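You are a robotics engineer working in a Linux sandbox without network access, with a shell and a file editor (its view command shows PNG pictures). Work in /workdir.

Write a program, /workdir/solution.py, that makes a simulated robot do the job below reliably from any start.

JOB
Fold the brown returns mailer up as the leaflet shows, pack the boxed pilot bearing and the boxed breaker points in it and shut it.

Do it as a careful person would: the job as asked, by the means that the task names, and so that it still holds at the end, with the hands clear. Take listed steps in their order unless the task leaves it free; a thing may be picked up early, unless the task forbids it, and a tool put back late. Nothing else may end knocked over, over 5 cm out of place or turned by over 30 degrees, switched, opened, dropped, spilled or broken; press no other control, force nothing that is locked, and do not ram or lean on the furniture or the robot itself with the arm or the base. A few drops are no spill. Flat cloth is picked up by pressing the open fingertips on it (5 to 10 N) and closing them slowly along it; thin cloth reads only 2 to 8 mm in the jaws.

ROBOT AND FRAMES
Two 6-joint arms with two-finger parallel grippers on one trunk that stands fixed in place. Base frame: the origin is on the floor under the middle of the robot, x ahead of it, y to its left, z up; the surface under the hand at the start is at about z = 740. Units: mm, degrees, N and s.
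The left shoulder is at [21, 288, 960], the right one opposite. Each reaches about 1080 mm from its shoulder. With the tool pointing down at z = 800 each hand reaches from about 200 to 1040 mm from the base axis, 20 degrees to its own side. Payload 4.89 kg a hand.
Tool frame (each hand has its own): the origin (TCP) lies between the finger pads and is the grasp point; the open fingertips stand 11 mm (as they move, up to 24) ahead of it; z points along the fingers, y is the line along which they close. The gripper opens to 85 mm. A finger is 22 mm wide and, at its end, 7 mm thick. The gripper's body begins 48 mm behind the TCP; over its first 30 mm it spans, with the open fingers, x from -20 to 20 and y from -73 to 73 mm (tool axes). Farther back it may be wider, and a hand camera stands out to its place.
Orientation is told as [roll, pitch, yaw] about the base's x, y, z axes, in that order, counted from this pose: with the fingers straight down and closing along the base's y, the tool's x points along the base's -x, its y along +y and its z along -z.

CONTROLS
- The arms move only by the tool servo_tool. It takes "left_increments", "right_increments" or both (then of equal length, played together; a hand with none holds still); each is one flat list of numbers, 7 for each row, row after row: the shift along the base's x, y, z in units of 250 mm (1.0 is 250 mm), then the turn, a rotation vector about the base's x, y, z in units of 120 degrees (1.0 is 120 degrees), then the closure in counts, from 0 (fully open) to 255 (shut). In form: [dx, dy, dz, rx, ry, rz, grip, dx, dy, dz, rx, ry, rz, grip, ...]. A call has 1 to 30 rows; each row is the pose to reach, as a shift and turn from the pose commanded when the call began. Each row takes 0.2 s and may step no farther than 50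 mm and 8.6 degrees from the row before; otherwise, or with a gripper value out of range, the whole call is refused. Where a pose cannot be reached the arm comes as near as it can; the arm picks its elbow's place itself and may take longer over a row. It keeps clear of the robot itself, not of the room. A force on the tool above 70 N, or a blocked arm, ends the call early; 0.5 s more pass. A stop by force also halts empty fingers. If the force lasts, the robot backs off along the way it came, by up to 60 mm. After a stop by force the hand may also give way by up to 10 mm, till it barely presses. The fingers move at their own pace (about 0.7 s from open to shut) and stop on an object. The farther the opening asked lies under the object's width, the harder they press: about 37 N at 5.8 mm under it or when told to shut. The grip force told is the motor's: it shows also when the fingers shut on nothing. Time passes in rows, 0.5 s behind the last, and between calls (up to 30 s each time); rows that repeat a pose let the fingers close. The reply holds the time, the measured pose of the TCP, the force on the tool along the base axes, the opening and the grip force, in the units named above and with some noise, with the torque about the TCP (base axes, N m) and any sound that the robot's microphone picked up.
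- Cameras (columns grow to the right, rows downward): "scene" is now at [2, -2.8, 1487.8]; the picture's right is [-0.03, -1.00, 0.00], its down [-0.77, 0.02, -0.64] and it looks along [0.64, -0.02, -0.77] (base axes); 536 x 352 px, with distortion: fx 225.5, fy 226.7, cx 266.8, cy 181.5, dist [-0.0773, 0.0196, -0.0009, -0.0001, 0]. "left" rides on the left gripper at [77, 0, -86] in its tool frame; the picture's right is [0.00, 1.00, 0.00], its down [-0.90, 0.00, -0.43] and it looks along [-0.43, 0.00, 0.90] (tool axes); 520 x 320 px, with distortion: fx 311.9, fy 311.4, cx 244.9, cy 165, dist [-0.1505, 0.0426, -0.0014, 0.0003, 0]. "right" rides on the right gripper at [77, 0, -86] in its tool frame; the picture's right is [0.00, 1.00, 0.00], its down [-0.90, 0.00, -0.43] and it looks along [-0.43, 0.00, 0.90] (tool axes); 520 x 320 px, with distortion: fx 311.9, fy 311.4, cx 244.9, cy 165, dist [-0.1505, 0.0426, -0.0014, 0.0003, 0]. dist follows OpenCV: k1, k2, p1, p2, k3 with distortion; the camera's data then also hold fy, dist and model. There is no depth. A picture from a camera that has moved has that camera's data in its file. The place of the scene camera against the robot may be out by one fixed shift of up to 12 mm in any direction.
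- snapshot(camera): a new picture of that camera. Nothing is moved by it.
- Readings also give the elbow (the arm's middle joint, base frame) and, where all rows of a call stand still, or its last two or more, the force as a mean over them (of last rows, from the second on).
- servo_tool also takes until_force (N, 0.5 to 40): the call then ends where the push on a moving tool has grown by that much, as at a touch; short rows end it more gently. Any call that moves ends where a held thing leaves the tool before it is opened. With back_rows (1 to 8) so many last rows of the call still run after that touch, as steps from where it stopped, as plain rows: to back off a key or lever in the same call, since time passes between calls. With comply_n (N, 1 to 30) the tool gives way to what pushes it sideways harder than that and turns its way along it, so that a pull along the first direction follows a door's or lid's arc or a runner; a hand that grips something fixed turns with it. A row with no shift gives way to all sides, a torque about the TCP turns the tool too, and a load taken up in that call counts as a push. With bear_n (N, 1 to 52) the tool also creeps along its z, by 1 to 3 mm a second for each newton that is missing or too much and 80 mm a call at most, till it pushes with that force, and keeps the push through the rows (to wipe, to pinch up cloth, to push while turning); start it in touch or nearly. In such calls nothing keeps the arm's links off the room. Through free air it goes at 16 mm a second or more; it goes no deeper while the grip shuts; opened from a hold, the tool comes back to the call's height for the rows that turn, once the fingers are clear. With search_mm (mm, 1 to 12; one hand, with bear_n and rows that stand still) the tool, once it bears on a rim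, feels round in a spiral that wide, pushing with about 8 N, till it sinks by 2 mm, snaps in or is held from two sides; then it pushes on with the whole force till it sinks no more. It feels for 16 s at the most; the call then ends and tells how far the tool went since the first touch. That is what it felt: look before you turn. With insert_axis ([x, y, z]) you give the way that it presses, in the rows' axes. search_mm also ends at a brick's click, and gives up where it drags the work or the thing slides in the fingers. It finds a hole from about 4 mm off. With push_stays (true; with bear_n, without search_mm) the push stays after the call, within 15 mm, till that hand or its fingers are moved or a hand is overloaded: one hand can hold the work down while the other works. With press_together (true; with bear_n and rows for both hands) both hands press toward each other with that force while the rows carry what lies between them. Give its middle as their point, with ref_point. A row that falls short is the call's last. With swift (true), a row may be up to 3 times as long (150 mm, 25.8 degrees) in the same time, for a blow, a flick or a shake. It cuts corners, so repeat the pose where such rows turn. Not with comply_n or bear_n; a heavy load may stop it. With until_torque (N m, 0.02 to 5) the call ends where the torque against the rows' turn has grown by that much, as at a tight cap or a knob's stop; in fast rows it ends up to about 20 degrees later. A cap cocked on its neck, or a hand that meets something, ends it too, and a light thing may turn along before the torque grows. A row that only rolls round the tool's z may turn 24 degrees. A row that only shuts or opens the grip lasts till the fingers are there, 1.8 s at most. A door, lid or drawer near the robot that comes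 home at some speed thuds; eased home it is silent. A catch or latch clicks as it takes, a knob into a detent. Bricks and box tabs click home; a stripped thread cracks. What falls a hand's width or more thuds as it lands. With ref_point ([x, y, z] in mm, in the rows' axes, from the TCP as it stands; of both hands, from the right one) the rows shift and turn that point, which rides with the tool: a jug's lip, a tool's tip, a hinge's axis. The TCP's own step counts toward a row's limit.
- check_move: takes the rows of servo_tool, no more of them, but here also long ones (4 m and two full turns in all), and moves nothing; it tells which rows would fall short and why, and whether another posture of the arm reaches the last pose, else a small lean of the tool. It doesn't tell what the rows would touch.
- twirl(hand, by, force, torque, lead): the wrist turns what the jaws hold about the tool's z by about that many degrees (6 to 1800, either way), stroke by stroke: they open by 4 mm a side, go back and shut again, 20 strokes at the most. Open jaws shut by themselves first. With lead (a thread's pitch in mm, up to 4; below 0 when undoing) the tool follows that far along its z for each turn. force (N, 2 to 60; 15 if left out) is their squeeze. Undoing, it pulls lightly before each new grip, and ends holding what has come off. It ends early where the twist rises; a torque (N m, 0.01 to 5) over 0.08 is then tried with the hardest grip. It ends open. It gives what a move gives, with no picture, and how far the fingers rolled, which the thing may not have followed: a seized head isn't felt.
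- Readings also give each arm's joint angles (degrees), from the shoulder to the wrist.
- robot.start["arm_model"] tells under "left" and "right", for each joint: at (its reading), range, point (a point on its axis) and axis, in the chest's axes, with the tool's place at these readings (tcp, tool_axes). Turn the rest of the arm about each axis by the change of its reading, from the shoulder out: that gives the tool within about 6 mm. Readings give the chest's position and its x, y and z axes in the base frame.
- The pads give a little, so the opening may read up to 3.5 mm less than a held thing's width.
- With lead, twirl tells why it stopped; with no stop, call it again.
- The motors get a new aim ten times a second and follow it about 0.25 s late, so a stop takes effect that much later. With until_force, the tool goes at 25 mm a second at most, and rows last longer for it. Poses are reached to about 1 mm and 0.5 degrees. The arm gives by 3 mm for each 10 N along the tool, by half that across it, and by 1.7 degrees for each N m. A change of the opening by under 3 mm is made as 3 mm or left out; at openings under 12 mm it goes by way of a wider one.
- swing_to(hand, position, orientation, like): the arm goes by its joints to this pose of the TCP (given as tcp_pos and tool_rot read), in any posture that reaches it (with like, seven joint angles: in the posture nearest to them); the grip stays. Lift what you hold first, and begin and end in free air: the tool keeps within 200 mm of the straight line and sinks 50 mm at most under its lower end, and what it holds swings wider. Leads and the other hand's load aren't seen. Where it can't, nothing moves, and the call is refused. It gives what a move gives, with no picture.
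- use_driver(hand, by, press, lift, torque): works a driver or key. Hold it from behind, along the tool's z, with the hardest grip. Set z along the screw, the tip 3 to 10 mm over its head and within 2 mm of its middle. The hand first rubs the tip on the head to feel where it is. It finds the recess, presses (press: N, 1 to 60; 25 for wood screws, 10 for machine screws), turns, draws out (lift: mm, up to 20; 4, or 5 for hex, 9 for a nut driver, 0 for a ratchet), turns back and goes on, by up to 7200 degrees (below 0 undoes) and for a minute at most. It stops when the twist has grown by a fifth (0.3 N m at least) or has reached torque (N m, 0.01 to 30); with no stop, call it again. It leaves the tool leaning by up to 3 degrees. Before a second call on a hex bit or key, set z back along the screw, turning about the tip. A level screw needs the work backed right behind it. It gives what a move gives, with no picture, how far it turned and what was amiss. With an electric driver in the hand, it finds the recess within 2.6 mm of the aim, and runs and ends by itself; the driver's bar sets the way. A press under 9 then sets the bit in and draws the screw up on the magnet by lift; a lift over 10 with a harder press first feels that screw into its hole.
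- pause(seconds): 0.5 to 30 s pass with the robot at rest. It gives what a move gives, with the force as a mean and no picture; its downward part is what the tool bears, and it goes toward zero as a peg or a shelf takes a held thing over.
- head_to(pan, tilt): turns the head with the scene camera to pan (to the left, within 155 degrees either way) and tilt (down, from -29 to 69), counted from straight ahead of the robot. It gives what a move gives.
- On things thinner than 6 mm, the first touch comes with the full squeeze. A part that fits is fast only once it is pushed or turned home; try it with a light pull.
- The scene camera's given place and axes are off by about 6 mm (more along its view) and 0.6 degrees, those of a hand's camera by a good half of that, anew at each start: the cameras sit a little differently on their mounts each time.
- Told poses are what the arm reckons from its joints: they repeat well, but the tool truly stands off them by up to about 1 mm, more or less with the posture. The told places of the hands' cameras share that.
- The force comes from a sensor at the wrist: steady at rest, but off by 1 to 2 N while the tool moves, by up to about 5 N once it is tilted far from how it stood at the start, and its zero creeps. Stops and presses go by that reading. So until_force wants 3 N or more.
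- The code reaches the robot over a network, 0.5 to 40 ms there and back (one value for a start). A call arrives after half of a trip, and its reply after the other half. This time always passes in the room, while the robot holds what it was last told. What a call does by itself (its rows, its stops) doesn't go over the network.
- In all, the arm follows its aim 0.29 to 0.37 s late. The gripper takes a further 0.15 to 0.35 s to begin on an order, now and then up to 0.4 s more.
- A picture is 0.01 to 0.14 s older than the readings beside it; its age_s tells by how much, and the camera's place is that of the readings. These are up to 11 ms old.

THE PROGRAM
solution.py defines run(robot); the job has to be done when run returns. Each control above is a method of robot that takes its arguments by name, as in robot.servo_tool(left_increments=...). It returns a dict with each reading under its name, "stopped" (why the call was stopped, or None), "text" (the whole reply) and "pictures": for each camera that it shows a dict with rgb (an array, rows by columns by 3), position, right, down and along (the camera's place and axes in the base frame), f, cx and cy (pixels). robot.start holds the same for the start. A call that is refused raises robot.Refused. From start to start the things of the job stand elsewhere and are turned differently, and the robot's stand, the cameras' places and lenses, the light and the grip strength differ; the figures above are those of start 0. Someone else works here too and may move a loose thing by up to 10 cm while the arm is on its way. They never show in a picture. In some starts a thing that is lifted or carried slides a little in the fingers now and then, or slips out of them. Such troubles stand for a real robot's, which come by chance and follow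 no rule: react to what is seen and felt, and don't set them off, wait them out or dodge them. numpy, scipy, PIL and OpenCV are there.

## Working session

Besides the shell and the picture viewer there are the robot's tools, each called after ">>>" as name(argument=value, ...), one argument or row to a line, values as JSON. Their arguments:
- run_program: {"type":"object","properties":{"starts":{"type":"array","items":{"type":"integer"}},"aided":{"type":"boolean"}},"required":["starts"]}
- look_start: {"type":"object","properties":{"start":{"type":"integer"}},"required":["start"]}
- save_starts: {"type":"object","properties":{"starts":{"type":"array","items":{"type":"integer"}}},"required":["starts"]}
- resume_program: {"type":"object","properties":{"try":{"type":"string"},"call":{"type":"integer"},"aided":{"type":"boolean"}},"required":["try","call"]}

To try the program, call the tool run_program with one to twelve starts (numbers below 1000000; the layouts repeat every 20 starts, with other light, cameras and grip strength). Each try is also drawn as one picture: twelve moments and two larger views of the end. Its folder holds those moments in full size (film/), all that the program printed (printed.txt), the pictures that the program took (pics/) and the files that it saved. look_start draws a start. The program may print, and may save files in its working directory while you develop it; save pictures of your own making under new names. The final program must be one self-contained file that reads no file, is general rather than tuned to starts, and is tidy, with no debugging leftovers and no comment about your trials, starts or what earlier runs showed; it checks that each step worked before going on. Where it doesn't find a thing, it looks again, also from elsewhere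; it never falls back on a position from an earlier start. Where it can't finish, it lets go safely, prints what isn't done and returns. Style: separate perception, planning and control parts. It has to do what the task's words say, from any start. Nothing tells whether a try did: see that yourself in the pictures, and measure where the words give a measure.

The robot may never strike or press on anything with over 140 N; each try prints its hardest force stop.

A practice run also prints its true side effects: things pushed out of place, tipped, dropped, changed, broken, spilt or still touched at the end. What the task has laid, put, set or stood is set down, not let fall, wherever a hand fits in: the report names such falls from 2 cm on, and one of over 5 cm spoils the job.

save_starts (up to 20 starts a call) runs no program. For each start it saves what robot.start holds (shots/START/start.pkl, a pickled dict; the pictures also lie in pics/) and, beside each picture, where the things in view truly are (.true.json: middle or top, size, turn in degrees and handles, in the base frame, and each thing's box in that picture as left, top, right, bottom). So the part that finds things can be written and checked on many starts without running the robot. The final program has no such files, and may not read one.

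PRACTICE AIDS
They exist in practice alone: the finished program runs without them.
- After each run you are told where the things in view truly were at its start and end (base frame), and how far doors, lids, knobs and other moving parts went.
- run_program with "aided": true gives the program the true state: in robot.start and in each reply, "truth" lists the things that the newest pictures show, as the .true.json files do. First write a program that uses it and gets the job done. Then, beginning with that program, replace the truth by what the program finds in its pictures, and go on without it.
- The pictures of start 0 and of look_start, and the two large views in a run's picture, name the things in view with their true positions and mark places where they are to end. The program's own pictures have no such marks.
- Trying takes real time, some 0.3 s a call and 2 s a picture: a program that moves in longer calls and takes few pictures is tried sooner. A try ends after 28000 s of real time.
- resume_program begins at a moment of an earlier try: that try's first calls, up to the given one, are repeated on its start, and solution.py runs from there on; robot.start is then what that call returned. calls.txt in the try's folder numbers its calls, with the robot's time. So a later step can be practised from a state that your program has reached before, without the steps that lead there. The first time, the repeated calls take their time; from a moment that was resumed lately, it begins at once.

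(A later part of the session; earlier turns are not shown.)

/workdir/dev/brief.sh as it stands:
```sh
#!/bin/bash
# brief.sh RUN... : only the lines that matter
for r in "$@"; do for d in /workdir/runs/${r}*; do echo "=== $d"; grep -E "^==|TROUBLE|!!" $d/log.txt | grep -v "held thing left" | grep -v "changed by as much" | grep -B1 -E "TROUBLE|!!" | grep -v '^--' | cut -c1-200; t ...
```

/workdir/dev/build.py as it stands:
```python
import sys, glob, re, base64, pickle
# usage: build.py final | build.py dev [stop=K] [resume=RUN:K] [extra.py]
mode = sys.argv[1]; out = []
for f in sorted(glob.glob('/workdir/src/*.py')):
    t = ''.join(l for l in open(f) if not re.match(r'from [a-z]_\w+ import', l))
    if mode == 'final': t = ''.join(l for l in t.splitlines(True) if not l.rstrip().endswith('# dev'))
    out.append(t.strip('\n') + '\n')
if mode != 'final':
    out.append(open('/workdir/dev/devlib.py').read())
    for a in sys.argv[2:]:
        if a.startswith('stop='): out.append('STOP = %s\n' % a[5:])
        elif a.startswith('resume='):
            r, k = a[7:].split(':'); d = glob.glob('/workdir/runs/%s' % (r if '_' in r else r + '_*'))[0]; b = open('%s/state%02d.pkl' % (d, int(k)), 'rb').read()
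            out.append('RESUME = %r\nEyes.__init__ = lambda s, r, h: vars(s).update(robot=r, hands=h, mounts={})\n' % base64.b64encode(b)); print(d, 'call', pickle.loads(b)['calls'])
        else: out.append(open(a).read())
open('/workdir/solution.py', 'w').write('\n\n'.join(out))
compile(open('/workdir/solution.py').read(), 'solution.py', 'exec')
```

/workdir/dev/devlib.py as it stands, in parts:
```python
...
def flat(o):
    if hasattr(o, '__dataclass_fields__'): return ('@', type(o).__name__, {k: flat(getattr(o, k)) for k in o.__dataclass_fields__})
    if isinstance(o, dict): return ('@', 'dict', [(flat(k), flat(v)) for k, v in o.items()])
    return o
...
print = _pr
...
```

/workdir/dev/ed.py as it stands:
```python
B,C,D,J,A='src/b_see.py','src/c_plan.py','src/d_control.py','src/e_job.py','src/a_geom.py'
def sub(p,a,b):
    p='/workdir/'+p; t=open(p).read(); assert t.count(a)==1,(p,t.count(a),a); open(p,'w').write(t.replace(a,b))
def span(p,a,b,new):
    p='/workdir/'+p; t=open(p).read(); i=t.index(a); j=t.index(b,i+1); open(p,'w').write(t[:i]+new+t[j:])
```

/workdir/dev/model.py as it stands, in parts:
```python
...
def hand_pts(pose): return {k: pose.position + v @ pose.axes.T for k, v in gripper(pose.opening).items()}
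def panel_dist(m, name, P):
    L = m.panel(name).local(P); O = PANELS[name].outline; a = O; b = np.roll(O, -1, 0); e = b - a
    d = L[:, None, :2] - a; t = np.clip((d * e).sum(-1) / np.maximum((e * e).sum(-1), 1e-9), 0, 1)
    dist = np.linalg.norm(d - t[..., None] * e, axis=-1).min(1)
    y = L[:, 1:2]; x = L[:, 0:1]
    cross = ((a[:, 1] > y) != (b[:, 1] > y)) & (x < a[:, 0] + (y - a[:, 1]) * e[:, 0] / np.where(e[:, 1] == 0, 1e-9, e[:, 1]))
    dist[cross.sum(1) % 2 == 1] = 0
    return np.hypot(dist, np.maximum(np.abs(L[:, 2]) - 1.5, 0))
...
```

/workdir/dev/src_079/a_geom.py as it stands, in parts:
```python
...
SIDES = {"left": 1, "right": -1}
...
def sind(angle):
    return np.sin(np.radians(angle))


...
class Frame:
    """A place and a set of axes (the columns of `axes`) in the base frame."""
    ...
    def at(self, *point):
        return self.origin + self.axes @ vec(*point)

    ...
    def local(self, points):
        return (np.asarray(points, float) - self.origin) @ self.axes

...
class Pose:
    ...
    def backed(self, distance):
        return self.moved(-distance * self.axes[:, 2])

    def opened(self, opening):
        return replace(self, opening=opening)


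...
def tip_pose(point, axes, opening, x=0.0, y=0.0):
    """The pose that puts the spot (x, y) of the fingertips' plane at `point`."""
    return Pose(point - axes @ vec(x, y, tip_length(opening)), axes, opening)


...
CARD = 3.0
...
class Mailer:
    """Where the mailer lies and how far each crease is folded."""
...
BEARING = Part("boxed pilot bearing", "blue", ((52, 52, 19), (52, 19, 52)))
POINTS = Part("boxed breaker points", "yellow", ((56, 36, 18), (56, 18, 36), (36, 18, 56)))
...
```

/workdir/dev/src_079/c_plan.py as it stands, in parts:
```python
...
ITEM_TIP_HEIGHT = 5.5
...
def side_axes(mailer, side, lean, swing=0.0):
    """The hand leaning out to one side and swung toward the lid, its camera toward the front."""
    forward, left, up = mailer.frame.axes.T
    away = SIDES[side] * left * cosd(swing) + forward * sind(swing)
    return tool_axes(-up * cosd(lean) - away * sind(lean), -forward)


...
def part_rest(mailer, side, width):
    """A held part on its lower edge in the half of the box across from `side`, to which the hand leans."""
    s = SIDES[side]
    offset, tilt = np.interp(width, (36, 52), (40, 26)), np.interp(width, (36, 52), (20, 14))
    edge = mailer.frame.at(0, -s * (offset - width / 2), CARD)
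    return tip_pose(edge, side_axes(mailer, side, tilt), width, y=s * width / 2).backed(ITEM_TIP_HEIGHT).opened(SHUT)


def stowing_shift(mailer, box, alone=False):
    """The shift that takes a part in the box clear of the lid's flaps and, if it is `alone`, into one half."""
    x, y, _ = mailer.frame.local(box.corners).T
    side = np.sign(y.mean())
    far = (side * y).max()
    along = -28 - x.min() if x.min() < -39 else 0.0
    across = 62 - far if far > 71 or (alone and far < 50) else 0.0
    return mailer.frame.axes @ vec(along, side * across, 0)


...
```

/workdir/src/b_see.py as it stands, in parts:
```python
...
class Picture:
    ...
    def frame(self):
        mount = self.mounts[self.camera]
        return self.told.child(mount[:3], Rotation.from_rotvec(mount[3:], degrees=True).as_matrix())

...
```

>>> run_program(
  starts=[200,11],
  aided=true,
)

```text
start 200: the program ran to its end; ended at 473 s after 279 calls; force stops 0; side effects: none; picture: runs/081_start200/film.png
truly, at the start (base frame, mm): brown returns mailer middle [596.0, -83.0, 741.0], turned -93.0 degrees; boxed pilot bearing middle [670.0, 227.0, 749.0], turned -128.0 degrees; brown returns mailer inside top [600.0, -83.0, 743.0], turned -93.0 degrees; boxed breaker points middle [590.0, -372.0, 749.0], turned -87.0 degrees; brown returns mailer left inner wall middle [606.0, 106.0, 741.0], turned to -0.0 degrees (shut 90.0, open 0.0); brown returns mailer left wall top middle [604.0, 72.0, 741.0], turned to -0.0 degrees (shut 90.0, open 0.0); brown returns mailer right inner wall middle [586.0, -271.0, 741.0], turned to -0.0 degrees (shut 90.0, open 0.0); brown returns mailer right wall top middle [587.0, -237.0, 741.0], turned to -0.0 degrees (shut 90.0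, open 0.0); brown returns mailer left outer wall middle [602.0, 37.0, 741.0], turned to -0.0 degrees (shut 90.0, open 0.0); brown returns mailer left back ear middle [683.0, 20.0, 741.0], turned to 0.0 degrees (shut 90.0, open 0.0); brown returns mailer right outer wall middle [589.0, -203.0, 741.0], turned to -0.0 degrees (shut 90.0, open 0.0); brown returns mailer left lid wing middle [765.0, 8.0, 741.0], turned to 0.0 degrees (shut 90.0, open 0.0); brown returns mailer right front ear middle [508.0, -186.0, 741.0], turned to -0.0 degrees (shut 90.0, open 0.0); brown returns mailer right back ear middle [671.0, -194.0, 741.0], turned to 0.0 degrees (shut 90.0, open 0.0); brown returns mailer left front ear middle [520.0, 29.0, 741.0], turned to -0.0 degrees (shut 90.0, open 0.0); brown returns mailer right lid wing middle [754.0, -191.0, 741.0], turned to 0.0 degrees (shut 90.0, open 0.0)
truly, at the end (base frame, mm): brown returns mailer left wall top middle [568.0, 88.0, 804.0], turned to 92.1 degrees (shut 90.0, open 0.0); brown returns mailer right wall top middle [573.0, -83.0, 804.0], turned to 92.6 degrees (shut 90.0, open 0.0); brown returns mailer left lid wing middle [570.0, 80.0, 779.0], turned to 89.2 degrees (shut 90.0, open 0.0); brown returns mailer right lid wing middle [575.0, -75.0, 779.0], turned to 89.0 degrees (shut 90.0, open 0.0); brown returns mailer left outer wall middle [568.0, 91.0, 773.0], turned to 89.6 degrees (shut 90.0, open 0.0); brown returns mailer left inner wall middle [568.0, 84.0, 774.0], turned to 87.2 degrees (shut 90.0, open 0.0); brown returns mailer right outer wall middle [573.0, -86.0, 773.0], turned to 89.6 degrees (shut 90.0, open 0.0); brown returns mailer right inner wall middle [573.0, -79.0, 774.0], turned to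 86.7 degrees (shut 90.0, open 0.0); brown returns mailer lid middle [571.0, 2.0, 802.0], turned to 91.5 degrees (shut 90.0, open 0.0); brown returns mailer back wall middle [621.0, 4.0, 773.0], turned to 91.1 degrees (shut 90.0, open 0.0); brown returns mailer front wall middle [519.0, 1.0, 773.0], turned to 89.2 degrees (shut 90.0, open 0.0); mailer leaflet middle [1004.0, 77.0, 873.0], turned -75.0 degrees
truly, parts that move: brown returns mailer left inner wall turns from 90 (shut) to 0 (open) degrees: -0 at the start, -0.1 to 109.1 on the way, 87.2 at the end; brown returns mailer left wall top turns from 90 (shut) to 0 (open) degrees: -0 at the start, -0 to 98.4 on the way, 92.1 at the end; brown returns mailer right inner wall turns from 90 (shut) to 0 (open) degrees: -0 at the start, -0.3 to 108.8 on the way, 86.7 at the end; brown returns mailer right wall top turns from 90 (shut) to 0 (open) degrees: -0 at the start, -0 to 98.5 on the way, 92.6 at the end; brown returns mailer left outer wall turns from 90 (shut) to 0 (open) degrees: -0 at the start, -0 to 90.4 on the way, 89.6 at the end; brown returns mailer left back ear turns from 90 (shut) to 0 (open) degrees: 0 at the start, -50.3 to 159.7 on the way, 89.4 at the end; brown returns mailer right outer wall turns from 90 (shut) to 0 (open) degrees: -0 at the start, -0.7 to 90.4 on the way, 89.6 at the end; brown returns mailer left lid wing turns from 90 (shut) to 0 (open) degrees: 0 at the start, 0 to 166.6 on the way, 89.2 at the end
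The mailer is folded, packed and shut.

start 11: the program ran to its end; ended at 526 s after 306 calls; force stops 0; side effects: none; picture: runs/081_start11/film.png
truly, at the start (base frame, mm): brown returns mailer middle [680.0, 132.0, 741.0], turned -51.0 degrees; boxed pilot bearing middle [717.0, 385.0, 749.0], turned 145.0 degrees; brown returns mailer inside top [683.0, 135.0, 743.0], turned -51.0 degrees; boxed breaker points middle [696.0, -237.0, 749.0], turned 108.0 degrees; brown returns mailer left lid wing middle [745.0, 314.0, 741.0], turned to 0.0 degrees (shut 90.0, open 0.0); brown returns mailer left back ear middle [676.0, 267.0, 741.0], turned to 0.0 degrees (shut 90.0, open 0.0); brown returns mailer left inner wall middle [561.0, 279.0, 741.0], turned to -0.0 degrees (shut 90.0, open 0.0); brown returns mailer left wall top middle [583.0, 253.0, 741.0], turned to -0.0 degrees (shut 90.0, open 0.0); brown returns mailer right front ear middle [684.0, -2.0, 741.0], turned to -0.0 degrees (shut 90.0, open 0.0); brown returns mailer left outer wall middle [605.0, 226.0, 741.0], turned to -0.0 degrees (shut 90.0, open 0.0); brown returns mailer lid middle [808.0, 236.0, 741.0], turned to -0.0 degrees (shut 90.0, open 0.0); brown returns mailer front wall middle [616.0, 80.0, 741.0], turned to 0.0 degrees (shut 90.0, open 0.0); brown returns mailer tuck flap middle [868.0, 285.0, 741.0], turned to -0.0 degrees (shut 90.0, open 0.0); brown returns mailer back wall middle [745.0, 185.0, 741.0], turned to -0.0 degrees (shut 90.0, open 0.0); brown returns mailer left front ear middle [549.0, 165.0, 741.0], turned to -0.0 degrees (shut 90.0, open 0.0); brown returns mailer right wall top middle [778.0, 12.0, 741.0], turned to -0.0 degrees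 (shut 90.0, open 0.0)
truly, at the end (base frame, mm): brown returns mailer left wall top middle [568.0, 92.0, 804.0], turned to 92.3 degrees (shut 90.0, open 0.0); brown returns mailer right wall top middle [574.0, -78.0, 804.0], turned to 92.1 degrees (shut 90.0, open 0.0); brown returns mailer left lid wing middle [569.0, 84.0, 779.0], turned to 89.8 degrees (shut 90.0, open 0.0); brown returns mailer left outer wall middle [567.0, 96.0, 773.0], turned to 89.6 degrees (shut 90.0, open 0.0); brown returns mailer left inner wall middle [568.0, 89.0, 774.0], turned to 87.0 degrees (shut 90.0, open 0.0); brown returns mailer right lid wing middle [575.0, -70.0, 779.0], turned to 89.0 degrees (shut 90.0, open 0.0); brown returns mailer right outer wall middle [574.0, -81.0, 773.0], turned to 89.6 degrees (shut 90.0, open 0.0); brown returns mailer right inner wall middle [574.0, -74.0, 774.0], turned to 87.2 degrees (shut 90.0, open 0.0); brown returns mailer lid middle [571.0, 7.0, 802.0], turned to 91.5 degrees (shut 90.0, open 0.0); brown returns mailer back wall middle [621.0, 9.0, 773.0], turned to 91.1 degrees (shut 90.0, open 0.0); brown returns mailer front wall middle [519.0, 5.0, 773.0], turned to 89.2 degrees (shut 90.0, open 0.0); mailer leaflet middle [1051.0, -9.0, 873.0], turned -88.0 degrees
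truly, parts that move: brown returns mailer left lid wing turns from 90 (shut) to 0 (open) degrees: 0 at the start, 0 to 167.7 on the way, 89.8 at the end; brown returns mailer left back ear turns from 90 (shut) to 0 (open) degrees: 0 at the start, -48.9 to 157.5 on the way, 89.5 at the end; brown returns mailer left inner wall turns from 90 (shut) to 0 (open) degrees: -0 at the start, -0 to 109.4 on the way, 87 at the end; brown returns mailer left wall top turns from 90 (shut) to 0 (open) degrees: -0 at the start, -0 to 98.2 on the way, 92.3 at the end; brown returns mailer right front ear turns from 90 (shut) to 0 (open) degrees: -0 at the start, -0 to 169.3 on the way, 89.4 at the end; brown returns mailer left outer wall turns from 90 (shut) to 0 (open) degrees: -0 at the start, -0 to 90.4 on the way, 89.6 at the end; brown returns mailer lid turns from 90 (shut) to 0 (open) degrees: -0 at the start, -32.6 to 91.5 on the way, 91.5 at the end; brown returns mailer front wall turns from 90 (shut) to 0 (open) degrees: 0 at the start, 0 to 89.9 on the way, 89.2 at the end
The mailer is folded, packed and shut.
```

```bash
cd /workdir && dev/brief.sh 081; cat dev/e7.py | head -60; grep -n "PARTS" dev/src_ctx4/*.py dev/src_060/*.py | head; sed -n '/== 8/,/== 10/p' runs/081_start11/log.txt | cut -c1-170; sed -n '/== 8/,/== 10/p' runs/061_start120/log.txt | cut -c1-170
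```

```text
=== /workdir/runs/081_start11
PRINT The mailer is folded, packed and shut.
=== /workdir/runs/081_start200
PRINT The mailer is folded, packed and shut.
def run(robot):
    H = resumed(robot); m = Mailer(Frame.flat(521, -50, 740, 0), {'front': 90, 'back': 90})
    rim = rim_pose(m, 'right')
    H.move({'left': [front_grip(m, 'left', 90)], 'right': [rim.moved(5 * EZ)]})
    H.go('right', rim.moved(-11 * EZ), step=4, settle=2); st(H, 'pressed')
    H.go('right', rim.moved(60 * EZ)); H.jaws(24, 'left'); H.go('left', H.pose['left'].backed(70), Pose(vec(600, 300, 950), TOOL_DOWN, 85)); st(H, 'free')
    for hand, (x, y, yaw), w, off, tilt in (('right', (590, -372, -87), 36, 42, 20), ('left', (669, 228, -38 + 180), 52, 25, 14)):
        axes = tool_axes(-EZ, vec(cosd(yaw), sind(yaw), 0))
        g = tip_pose(vec(x, y, 740 + ITEM_TIP_HEIGHT), axes, w).opened(w + 24)
        H.go(hand, g.backed(110), g.backed(25)); H.go(hand, g, step=12); H.jaws(SHUT, hand); st(H, 'picked')
        p = item_rest(m, hand, off, w, tilt).opened(SHUT)
        gate = Pose(m.frame.at(-25, SIDES[hand] * 240, 120), p.axes, SHUT); H.go(hand, g.opened(SHUT).backed(60), gate, p.backed(100).moved(-20 * EX), p.backed(85), step=30); st(H, 'carried')
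        H.go(hand, p.backed(15), step=20); H.go(hand, p, step=5, settle=1); st(H, 'down')
        H.go(hand, p.opened(w + 7), settle=3); st(H, 'released')
        H.go(hand, p.opened(w + 7).backed(20), p.opened(w + 7).backed(110), step=15); st(H, 'out'); r = snap(H, hand)
        log([(t['name'][6:], m.frame.local(t['centre']).round(), t['yaw'], t['tilt']) for t in r['truth'] if 'boxed' in t['name']])
        H.go(hand, H.pose[hand].moved(-25 * EX), Pose(vec(490, SIDES[hand] * 300 - 50, 900), TOOL_DOWN, 40))
    for side in ('right', 'left'):
        holder = OTHER[side]; g = side_grip(m, holder, 30); push, leave = wing_push(m, side)
        H.go(holder, g.backed(60).moved(30 * EZ), g.backed(45)); H.go(holder, g, step=15); H.jaws(SHUT, holder); st(H, 'held')
        if side == 'left': H.jaws(30, side); H.go(side, H.pose[side].backed(60), H.pose[side].backed(60).moved(vec(0, 120, 30)))
        H.go(side, push[0].moved(vec(0, SIDES[side] * 30, 30)), push[0]); H.go(side, *push[1:11], step=15); st(H, 'wing half')
        H.go(side, *push[11:], step=12, settle=1); st(H, 'wing pushed')
        H.go(side, *leave, step=25); st(H, 'wing left')
    snap(H)
dev/src_060/a_geom.py:250:PARTS = (POINTS, BEARING)
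dev/src_060/e_job.py:36:            *[(f"pack the {part.name}", lambda part=part: self.pack(part)) for part in PARTS],
dev/src_060/e_job.py:215:        self.boxes = {part: self.seek(part, scene + pictures) or self.find(part) for part in PARTS}
dev/src_060/e_job.py:225:        for part in filter(in_the_way, PARTS):
== 8 pack the boxed breaker points (call 197)
      share 0.96 [(305, 29), (226, 3), (230, 1)]
  seen18 t0 568 1 y1.5 err -1.0 +0.7 +0.5 lid=-0/0
  yellow by scene 695 -305 y108  err -1.1 +1.9 +0
  yellow by right 695 -305 y109  err -1.1 +1.6 +1
  yellow by right 694 -306 y109  err -1.7 +1.4 +1
  picked    t361 L[0,0,0] w85.3 R[1,0,0] w35.9 | 569 0 741 y1 t0
      share 0.99 [(293, 6), (231, 1)]
  seen19 t0 567 1 y1.8 err -1.8 +1.4 +0.8 lid=-0/0
  down      t372 L[0,0,-1] w85.3 R[-1,0,0] w35.9 | 569 0 741 y1 t0
      share 0.95 [(289, 30), (238, 0)]
  seen20 t0 569 0 y1.6 err +0.1 +0.4 +0.6 lid=-0/0
  yellow by right 567 40 y2  err -0.9 +1.2 +0
== 9 pack the boxed pilot bearing (call 224)
      share 0.96 [(301, 29), (229, 0), (233, 2)]
  seen21 t0 568 1 y1.6 err -0.9 +0.6 +0.6 lid=-0/0
  blue by scene 698 398 y62  err -5.1 -0.4 +6
  blue by left 700 399 y56  err -2.5 +1.2 +0
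  blue by left 701 400 y146  err -2.2 +1.9 +0
  picked    t394 L[0,0,0] w52.0 R[-1,0,0] w85.3 | 569 0 741 y1 t0
      share 0.94 [(310, 31), (232, 2)]
  seen22 t0 569 0 y1.4 err -0.4 +0.3 +0.4 lid=-0/0
  down      t405 L[-1,-1,-1] w52.0 R[-1,-1,0] w85.3 | 570 0 742 y1 t0
      share 0.95 [(298, 27), (237, 1)]
  seen23 t0 567 2 y1.9 err -2.6 +1.6 +0.9 lid=-1/-0
  blue by left 570 -22 y3  err -1.7 +0.7 +1
== 10 fold the right wing in (call 249)
== 8 pack the boxed breaker points (call 168)
      share 0.96 [(289, 25), (227, 0), (225, 2)]
  seen14 t0 569 1 y0.4 err -0.6 -0.3 +0.4 lid=-1/0
  yellow by scene 588 -436 y95  err -0.8 -2.0 +2
  yellow by right 590 -436 y93  err +0.7 -1.8 -0
  yellow by right 590 -436 y93  err +0.5 -1.8 +0
  picked    t317 L[2,1,0] w85.2 R[0,0,0] w36.0 | 570 1 741 y0 t0
  !! stopped in row 14 (right hand): the held thing left the tool; the commanded pose is now the measured one
PRINT Could not pack the boxed breaker points: the part slipped out
  TROUBLE the part slipped out t322 L[2,1,0] w85.2 R[-1,0,-1] w0.0 | 570 1 741 y0 t0
      share 0.95 [(293, 32), (227, 0), (223, 4)]
  seen15 t0 569 1 y0.4 err -0.6 -0.3 +0.4 lid=-1/0
      share 0.96 [(297, 29), (230, 0), (224, 3)]
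  seen16 t0 569 1 y0.4 err -0.6 -0.2 +0.4 lid=-1/0
  yellow by scene 547 -251 y18  err -3.8 -1.0 -1
  yellow by right 551 -251 y19  err +0.1 -1.0 -0
  yellow by right 551 -250 y20  err -0.3 -0.5 +1
  picked    t340 L[2,1,0] w85.2 R[-1,0,0] w36.0 | 570 1 741 y0 t0
      share 0.95 [(277, 27), (228, 0)]
  seen17 t0 570 1 y0.7 err -0.5 -0.2 +0.7 lid=-0/0
  down      t349 L[2,1,0] w85.2 R[-1,0,0] w36.0 | 570 1 742 y0 t0
      share 0.95 [(275, 27), (224, 0)]
  seen18 t0 570 0 y0.4 err +0.4 -0.8 +0.4 lid=-1/-1
  yellow by right 570 39 y179  err +0.3 +0.0 -1
== 9 pack the boxed pilot bearing (call 215)
      share 0.95 [(282, 33), (230, 1), (222, 2)]
  seen19 t0 570 1 y0.5 err +0.3 -0.4 +0.5 lid=-2/-1
  blue by scene 680 305 y52  err +0.5 +0.8 +0
  blue by left 680 305 y52  err -0.1 +0.7 -0
  blue by left 680 305 y141  err +0.2 +0.9 -1
  picked    t370 L[1,0,0] w52.0 R[-1,0,-1] w85.2 | 570 1 741 y0 t0
      share 0.95 [(276, 27), (228, 2)]
  seen20 t0 570 0 y0.3 err +0.3 -0.8 +0.3 lid=-2/-1
  down      t380 L[2,2,-1] w52.0 R[-1,0,-1] w85.2 | 571 1 741 y0 t0
      share 0.94 [(268, 31), (242, 0)]
  seen21 t0 571 1 y0.5 err -0.4 -0.3 +0.5 lid=-2/-1
  blue by left 571 -25 y92  err +0.6 -0.5 +1
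== 10 fold the right wing in (call 240)
```

```bash
cd /workdir && cat dev/model.py | cut -c1-220; grep -hE "(blue|yellow) by" runs/07[018]_start*/log.txt | awk '$4>540 && $4<620 && $5>-70 && $5<70 {print $1, $5, $8, $9}' | awk '{y=$2-$4; print $1, y}' | sort | uniq -c | tr '\n' ';' | cut -c1-1500
```

```text
"""offline kinematics + clearance + drawing"""
import sys, pickle; sys.path.insert(0, '/workdir/src')
from a_geom import *
from scipy.spatial import cKDTree
from PIL import Image
S0 = pickle.load(open('/workdir/shots/0/start.pkl', 'rb')); AM = S0['arm_model']; CH = vec(0, 0, 960)
IDX = [0, 1, 3, 4, 5, 6]
def fk(h, q, full=False):
    m = AM[h]; R = np.eye(3); t = np.zeros(3); ax = []; pt = []
    for k, i in enumerate(IDX):
        a = R @ vec(*m['axis'][i]); p = R @ vec(*m['point'][i]) + t; ax.append(a); pt.append(p + CH)
        Q = turn(a, q[k] - m['at'][i]); R = Q @ R; t = Q @ (t - p) + p
    P = R @ vec(*m['tcp']) + t + CH; A = R @ np.array(m['tool_axes']).T
    return (P, A, ax, pt) if full else (P, A)
def q0(h): return np.array(AM[h]['at'])[IDX]
def ik(h, P, A, q):
    q = q.copy()
    for it in range(60):
        p, a, ax, pt = fk(h, q, True)
        e = np.r_[P - p, 200 * Rotation.from_matrix(A @ a.T).as_rotvec()]
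        if np.linalg.norm(e) < 0.3: break
        J = np.array([np.r_[np.cross(x, p - o), 200 * x] for x, o in zip(ax, pt)]).T
        d = np.degrees(np.linalg.solve(J.T @ J + 30 * np.eye(6), J.T @ e)); q += d * min(1, 15 / np.abs(d).max())
    return q, np.linalg.norm(e)
def margin(h, q):
    r = np.array(AM[h]['range'])[IDX]; return np.minimum(q - r[:, 0], r[:, 1] - q).min()
def box_pts(x, y, z, d=4):
    g = [np.linspace(a, b, max(2, int(np.ceil((b - a) / d)) + 1)) for a, b in (x, y, z)]
    P = np.stack(np.meshgrid(*g), -1).reshape(-1, 3)
    on = sum(np.isclose(P[:, i], a) | np.isclose(P[:, i], b) for i, (a, b) in enumerate((x, y, z))) > 0
    return P[on]
def link(p, q, r, hw, d=4):
    p, q = vec(*p), vec(*q); u = unit(q - p); n = vec(-u[1], u[0]); L = np.linalg.norm(q - p)
    o = [p + u * t + n * s * r for t in np.arange(0, L, d) for s in (-1, 1)] + [c + r * vec(cosd(a), sind(a)) for c in (p, q) for a in range(0, 360, 45)]
    return np.array([(x, a, b) for a, b in o for x in np.linspace(-hw, hw, 5)])
def cyl(r, z0, z1, d=8):
    return np.array([(r * cosd(a), r * sind(a), z) for z in np.arange(z0, z1 + 1, d) for a in range(0, 360, 15)])
_G = {}
def gripper(w):
    w = round(w)
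    if w in _G: return _G[w]
    sn = (w / 2 - 5.7) / 57.5; a = np.degrees(np.arcsin(sn)); J = vec(13.2 + 57.5 * sn, -77.6 + 57.5 * cosd(a)); q = 40 - a
    C2 = J + (18, -6.5); C1 = vec(30.6, -83.6) + 31.8 * vec(cosd(q - 7.4), sind(q - 7.4))
    pad = box_pts((-11, 11), (w / 2, w / 2 + 7), (J[1] + 7, J[1] + 44.5), 3)
    lk = np.vstack([link((13.2, -77.6), J, 6, 19), link(J, C2, 6, 13.5), link(C1, C2, 6, 13), link(J + (4, 8), J + (1, 36), 2.5, 8), link(J + (5, 8), C2, 4, 13)])
    mir = lambda P: np.vstack([P, P * [1, -1, 1]])
    body = np.vstack([box_pts((-20, 20), (-20, 20), (-80, -63), 6), box_pts((-30, 30), (-36, 36), (-105, -80), 8), cyl(38, -175, -105)])
    Rc = turn(EY, -25.5); cam = np.vstack([box_pts((-13, 13), (-15, 15), (-26, 0), 5) @ Rc.T + (76, 0, -90), link((0, -125), (0, -112), 3, 1) + (50, 0, 0)])
    _G[w] = {'pad': mir(pad), 'link': mir(lk), 'body': body, 'cam': cam}
    return _G[w]
def capsule(a, b, r, d=14):
    u = unit(b - a); v = unit(np.cross(u, vec(.3, .5, .8))); n = np.cross(u, v)
    return np.array([a + u * t + r * (v * cosd(k) + n * sind(k)) for t in np.linspace(0, np.linalg.norm(b - a), int(np.linalg.norm(b - a) / d) + 2) for k in range(0, 360, 30)])
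def arm_pts(h, q):
    P, A, ax, pt = fk(h, q, True); z = A[:, 2]
    w3 = P - z * 242; w2 = w3 - ax[4] * ((w3 - pt[4]) @ ax[4])
    lat = w2 - pt[3]; e = pt[2]
    return np.vstack([capsule(P - z * 150, w3 - z * 58, 40), capsule(w3, w2 + unit(w2 - w3) * 58, 40), capsule(w2, pt[3] - unit(lat) * 45, 40), capsule(pt[3], e, 45), capsule(e + ax[2] * 0, pt[1] + (e - pt[1]) * 0.1, 60,
def hand_pts(pose): return {k: pose.position + v @ pose.axes.T for k, v in gripper(pose.opening).items()}
def panel_dist(m, name, P):
    L = m.panel(name).local(P); O = PANELS[name].outline; a = O; b = np.roll(O, -1, 0); e = b - a
    d = L[:, None, :2] - a; t = np.clip((d * e).sum(-1) / np.maximum((e * e).sum(-1), 1e-9), 0, 1)
    dist = np.linalg.norm(d - t[..., None] * e, axis=-1).min(1)
    y = L[:, 1:2]; x = L[:, 0:1]
    cross = ((a[:, 1] > y) != (b[:, 1] > y)) & (x < a[:, 0] + (y - a[:, 1]) * e[:, 0] / np.where(e[:, 1] == 0, 1e-9, e[:, 1]))
    dist[cross.sum(1) % 2 == 1] = 0
    return np.hypot(dist, np.maximum(np.abs(L[:, 2]) - 1.5, 0))
class Checker:
    def __init__(s): s.q = {h: q0(h) for h in SIDES}; s.pose = {h: Pose(*fk(h, q0(h)), 85) for h in SIDES}
    def move(s, h, pose):
        a = s.pose[h]; rv = Rotation.from_matrix(pose.axes @ a.axes.T).as_rotvec(); n = int(np.degrees(np.linalg.norm(rv)) / 15) + 1
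        for k in range(1, n + 1):
            s.q[h], err = ik(h, a.position + (pose.position - a.position) * k / n, Rotation.from_rotvec(rv * k / n).as_matrix() @ a.axes, s.q[h])
        s.pose[h] = pose; return err
    def check(s, tag, m, poses, limit=8, quiet=False, skip={}):
        out = []; pts = {}
        for h, pose in poses.items():
            err = s.move(h, pose); G = hand_pts(pose); G['arm'] = arm_pts(h, s.q[h]); pts[h] = np.vstack(list(G.values()))
            t = '%s q=%s' % (h[0], s.q[h].round().astype(int).tolist()) + (' IKERR %.0f' % err if err > 1 else '') + (' LIMIT %.0f' % margin(h, s.q[h]) if margin(h, s.q[h]) < 8 else '')
            w3 = pose.position - pose.axes[:, 2] * 242
            if s.q[h][2] > 157 or s.q[h][3] > 256 or (w3[0] < 225 and w3[2] < 935): t += ' BODY'
            for k, P in G.items():
                zt = P[:, 2].min() - m.frame.origin[2]
                if zt < (25 if k in ('cam', 'arm', 'body') else limit): t += ' %s/table=%.0f' % (k, zt)
                P = P[np.linalg.norm(P - m.frame.origin, axis=1) < 330]
                if len(P):
                    for name in PANELS:
                        d = panel_dist(m, name, P).min()
                        if d < limit and not (k in ('pad', 'link') and any(x in name for x in skip.get(h, ()))): t += ' %s/%s=%.0f' % (k, name.replace('left ', 'L').replace('right ', 'R').replace(' ', ''), d)
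            out.append(t)
        if len(pts) == 2:
            d = cKDTree(pts['left']).query(pts['right'])[0].min()
            if d < 60: out.append('HANDS %.0f' % d)
        if not quiet: print(tag, ' | '.join(out))
        s.pts = pts; s.m = m
    def draw(s, views=((0, 90), (0, 0), (90, 0), (35, 30)), scale=0.9, size=420):
        ims = []
        for az, el in views:
            f = turn(EZ, az) @ vec(cosd(el), 0, -sind(el)); r = turn(EZ, az) @ -EY; d = np.cross(f, r); c = s.m.frame.at(0, 0, 90)
            pr = lambda P: np.c_[(P - c) @ r, (P - c) @ d] * scale + size / 2
            im = np.full((size, size, 3), 255, np.uint8)
            for h, P in s.pts.items():
                for u, v in pr(P).astype(int):
                    if 0 <= u < size and 0 <= v < size: im[v, u] = (0, 0, 200) if h == 'left' else (0, 130, 0)
            for name, part in PANELS.items():
                cv2.polylines(im, [pr(s.m.panel(name).place(np.c_[part.outline, np.zeros(len(part.outline))])).astype(np.int32)], True, (220, 60, 0), 1)
            ims.append(im)
        return np.hstack(ims)
def save(ims, name): Image.fromarray(np.vstack(ims)).save('/workdir/pics/' + name)
      1 blue -19;      1 blue -20.5;      1 blue -22.5;      2 blue -22.6;      2 blue -23.1;      1 blue -23.5;      1 blue -24.2;      1 blue -24.3;      1 blue -24.6;      1 blue -24.7;      1 blue -24.9;      1 blue -25.1;      2 blue -25.4;      1 blue -25.7;      1 blue -26.1;      2 blue -26.5;      1 blue -26.8;      1 blue -26.9;      1 blue -27.3;      1 blue -27.5;      1 yellow -14;      2 yellow -15;      1 yellow -17;      1 yellow -20;      1 yellow 34;      1 yellow 34.3;      1 yellow 35.4;      1 yellow 35.6;      1 yellow 36.4;      1 yellow 36.8;      1 yellow 37;      1 yellow 37.3;      1 yellow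 37.4;      2 yellow 37.7;      1 yellow 38;      1 yellow 38.7;      1 yellow 39.3;      1 yellow 39.4;      2 yellow 39.8;      1 yellow 40.1;      1 yellow 40.8;
```

```bash
cd /workdir && cat > /tmp/cl.py <<'E'
import sys; sys.path.insert(0,'/workdir/dev')
from model import *
import c_plan
from c_plan import *
m = Mailer(Frame.flat(570,0,740,0), {'front':90,'back':90, **{f'{s} {n}':90 for s in SIDES for n in ('front ear','back ear','outer','top','inner')}})
def rest(side,width,offset,tilt):
    s=SIDES[side]; edge=m.frame.at(0,-s*(offset-width/2),CARD)
    return tip_pose(edge, side_axes(m,side,tilt), width, y=s*width/2).backed(ITEM_TIP_HEIGHT).opened(width+7)
for width,offset,tilt in ((36,40,20),(36,42,20),(36,42,22),(52,26,14),(52,30,14),(52,30,16),(52,31,18),(52,32,18),(52,30,18),(52,33,19)):
    out={}
    low=[]
    for b in (0,10,20,30,45,60,80):
        P=np.vstack(list(hand_pts(rest('left',width,offset,tilt).backed(b)).values()))
        for n in ('right inner','left inner','front','back','lid'):
            out[n]=min(out.get(n,99),panel_dist(m,n,P).min())
        L=m.frame.local(P); q=L[L[:,2]<23]
        if len(q): low.append(q[:,1].max())
    print(width,offset,tilt,{k:round(v,1) for k,v in out.items()},'finger reaches y=%.1f below z=23; tip %.1f'%(max(low),low[-1]),'drop %.0f'%(width*sind(tilt)))
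E
python3 /tmp/cl.py
```

```text
36 40 20 {'right inner': np.float64(15.6), 'left inner': np.float64(27.4), 'front': np.float64(31.0), 'back': np.float64(31.0), 'lid': np.float64(12.0)} finger reaches y=2.0 below z=23; tip 0.1 drop 12
36 42 20 {'right inner': np.float64(13.6), 'left inner': np.float64(29.0), 'front': np.float64(31.0), 'back': np.float64(31.0), 'lid': np.float64(12.0)} finger reaches y=-0.0 below z=23; tip -1.9 drop 12
36 42 22 {'right inner': np.float64(14.7), 'left inner': np.float64(25.2), 'front': np.float64(31.0), 'back': np.float64(31.0), 'lid': np.float64(12.0)} finger reaches y=0.6 below z=23; tip -1.2 drop 13
52 26 14 {'right inner': np.float64(15.2), 'left inner': np.float64(24.3), 'front': np.float64(31.0), 'back': np.float64(31.0), 'lid': np.float64(12.0)} finger reaches y=20.5 below z=23; tip 19.1 drop 13
52 30 14 {'right inner': np.float64(12.8), 'left inner': np.float64(28.0), 'front': np.float64(31.0), 'back': np.float64(31.0), 'lid': np.float64(12.0)} finger reaches y=16.5 below z=23; tip 15.1 drop 13
52 30 16 {'right inner': np.float64(16.0), 'left inner': np.float64(24.9), 'front': np.float64(31.0), 'back': np.float64(31.0), 'lid': np.float64(12.0)} finger reaches y=17.2 below z=23; tip 15.8 drop 14
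52 31 18 {'right inner': np.float64(16.5), 'left inner': np.float64(22.5), 'front': np.float64(31.0), 'back': np.float64(31.0), 'lid': np.float64(12.0)} finger reaches y=16.8 below z=23; tip 16.7 drop 16
52 32 18 {'right inner': np.float64(15.5), 'left inner': np.float64(23.4), 'front': np.float64(31.0), 'back': np.float64(31.0), 'lid': np.float64(12.0)} finger reaches y=15.8 below z=23; tip 15.7 drop 16
52 30 18 {'right inner': np.float64(17.5), 'left inner': np.float64(21.6), 'front': np.float64(31.0), 'back': np.float64(31.0), 'lid': np.float64(12.0)} finger reaches y=17.8 below z=23; tip 17.7 drop 16
52 33 19 {'right inner': np.float64(15.1), 'left inner': np.float64(22.7), 'front': np.float64(31.0), 'back': np.float64(31.0), 'lid': np.float64(12.0)} finger reaches y=15.1 below z=23; tip 15.0 drop 17
```

```bash
cd /workdir && python3 - <<'E'
import sys
sys.path.insert(0,'dev')
from ed import *
sub(A,'PARTS = (POINTS, BEARING)','PARTS = (BEARING, POINTS)')
sub(C,'np.interp(width, (36, 52), (40, 26)), np.interp(width, (36, 52), (20, 14))','np.interp(width, (36, 52), (42, 32)), np.interp(width, (36, 52), (20, 16))')
sub(C,'(alone and far < 50)','(alone and far < 46)')
E
python3 dev/build.py dev
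```

```text
(no output)
```

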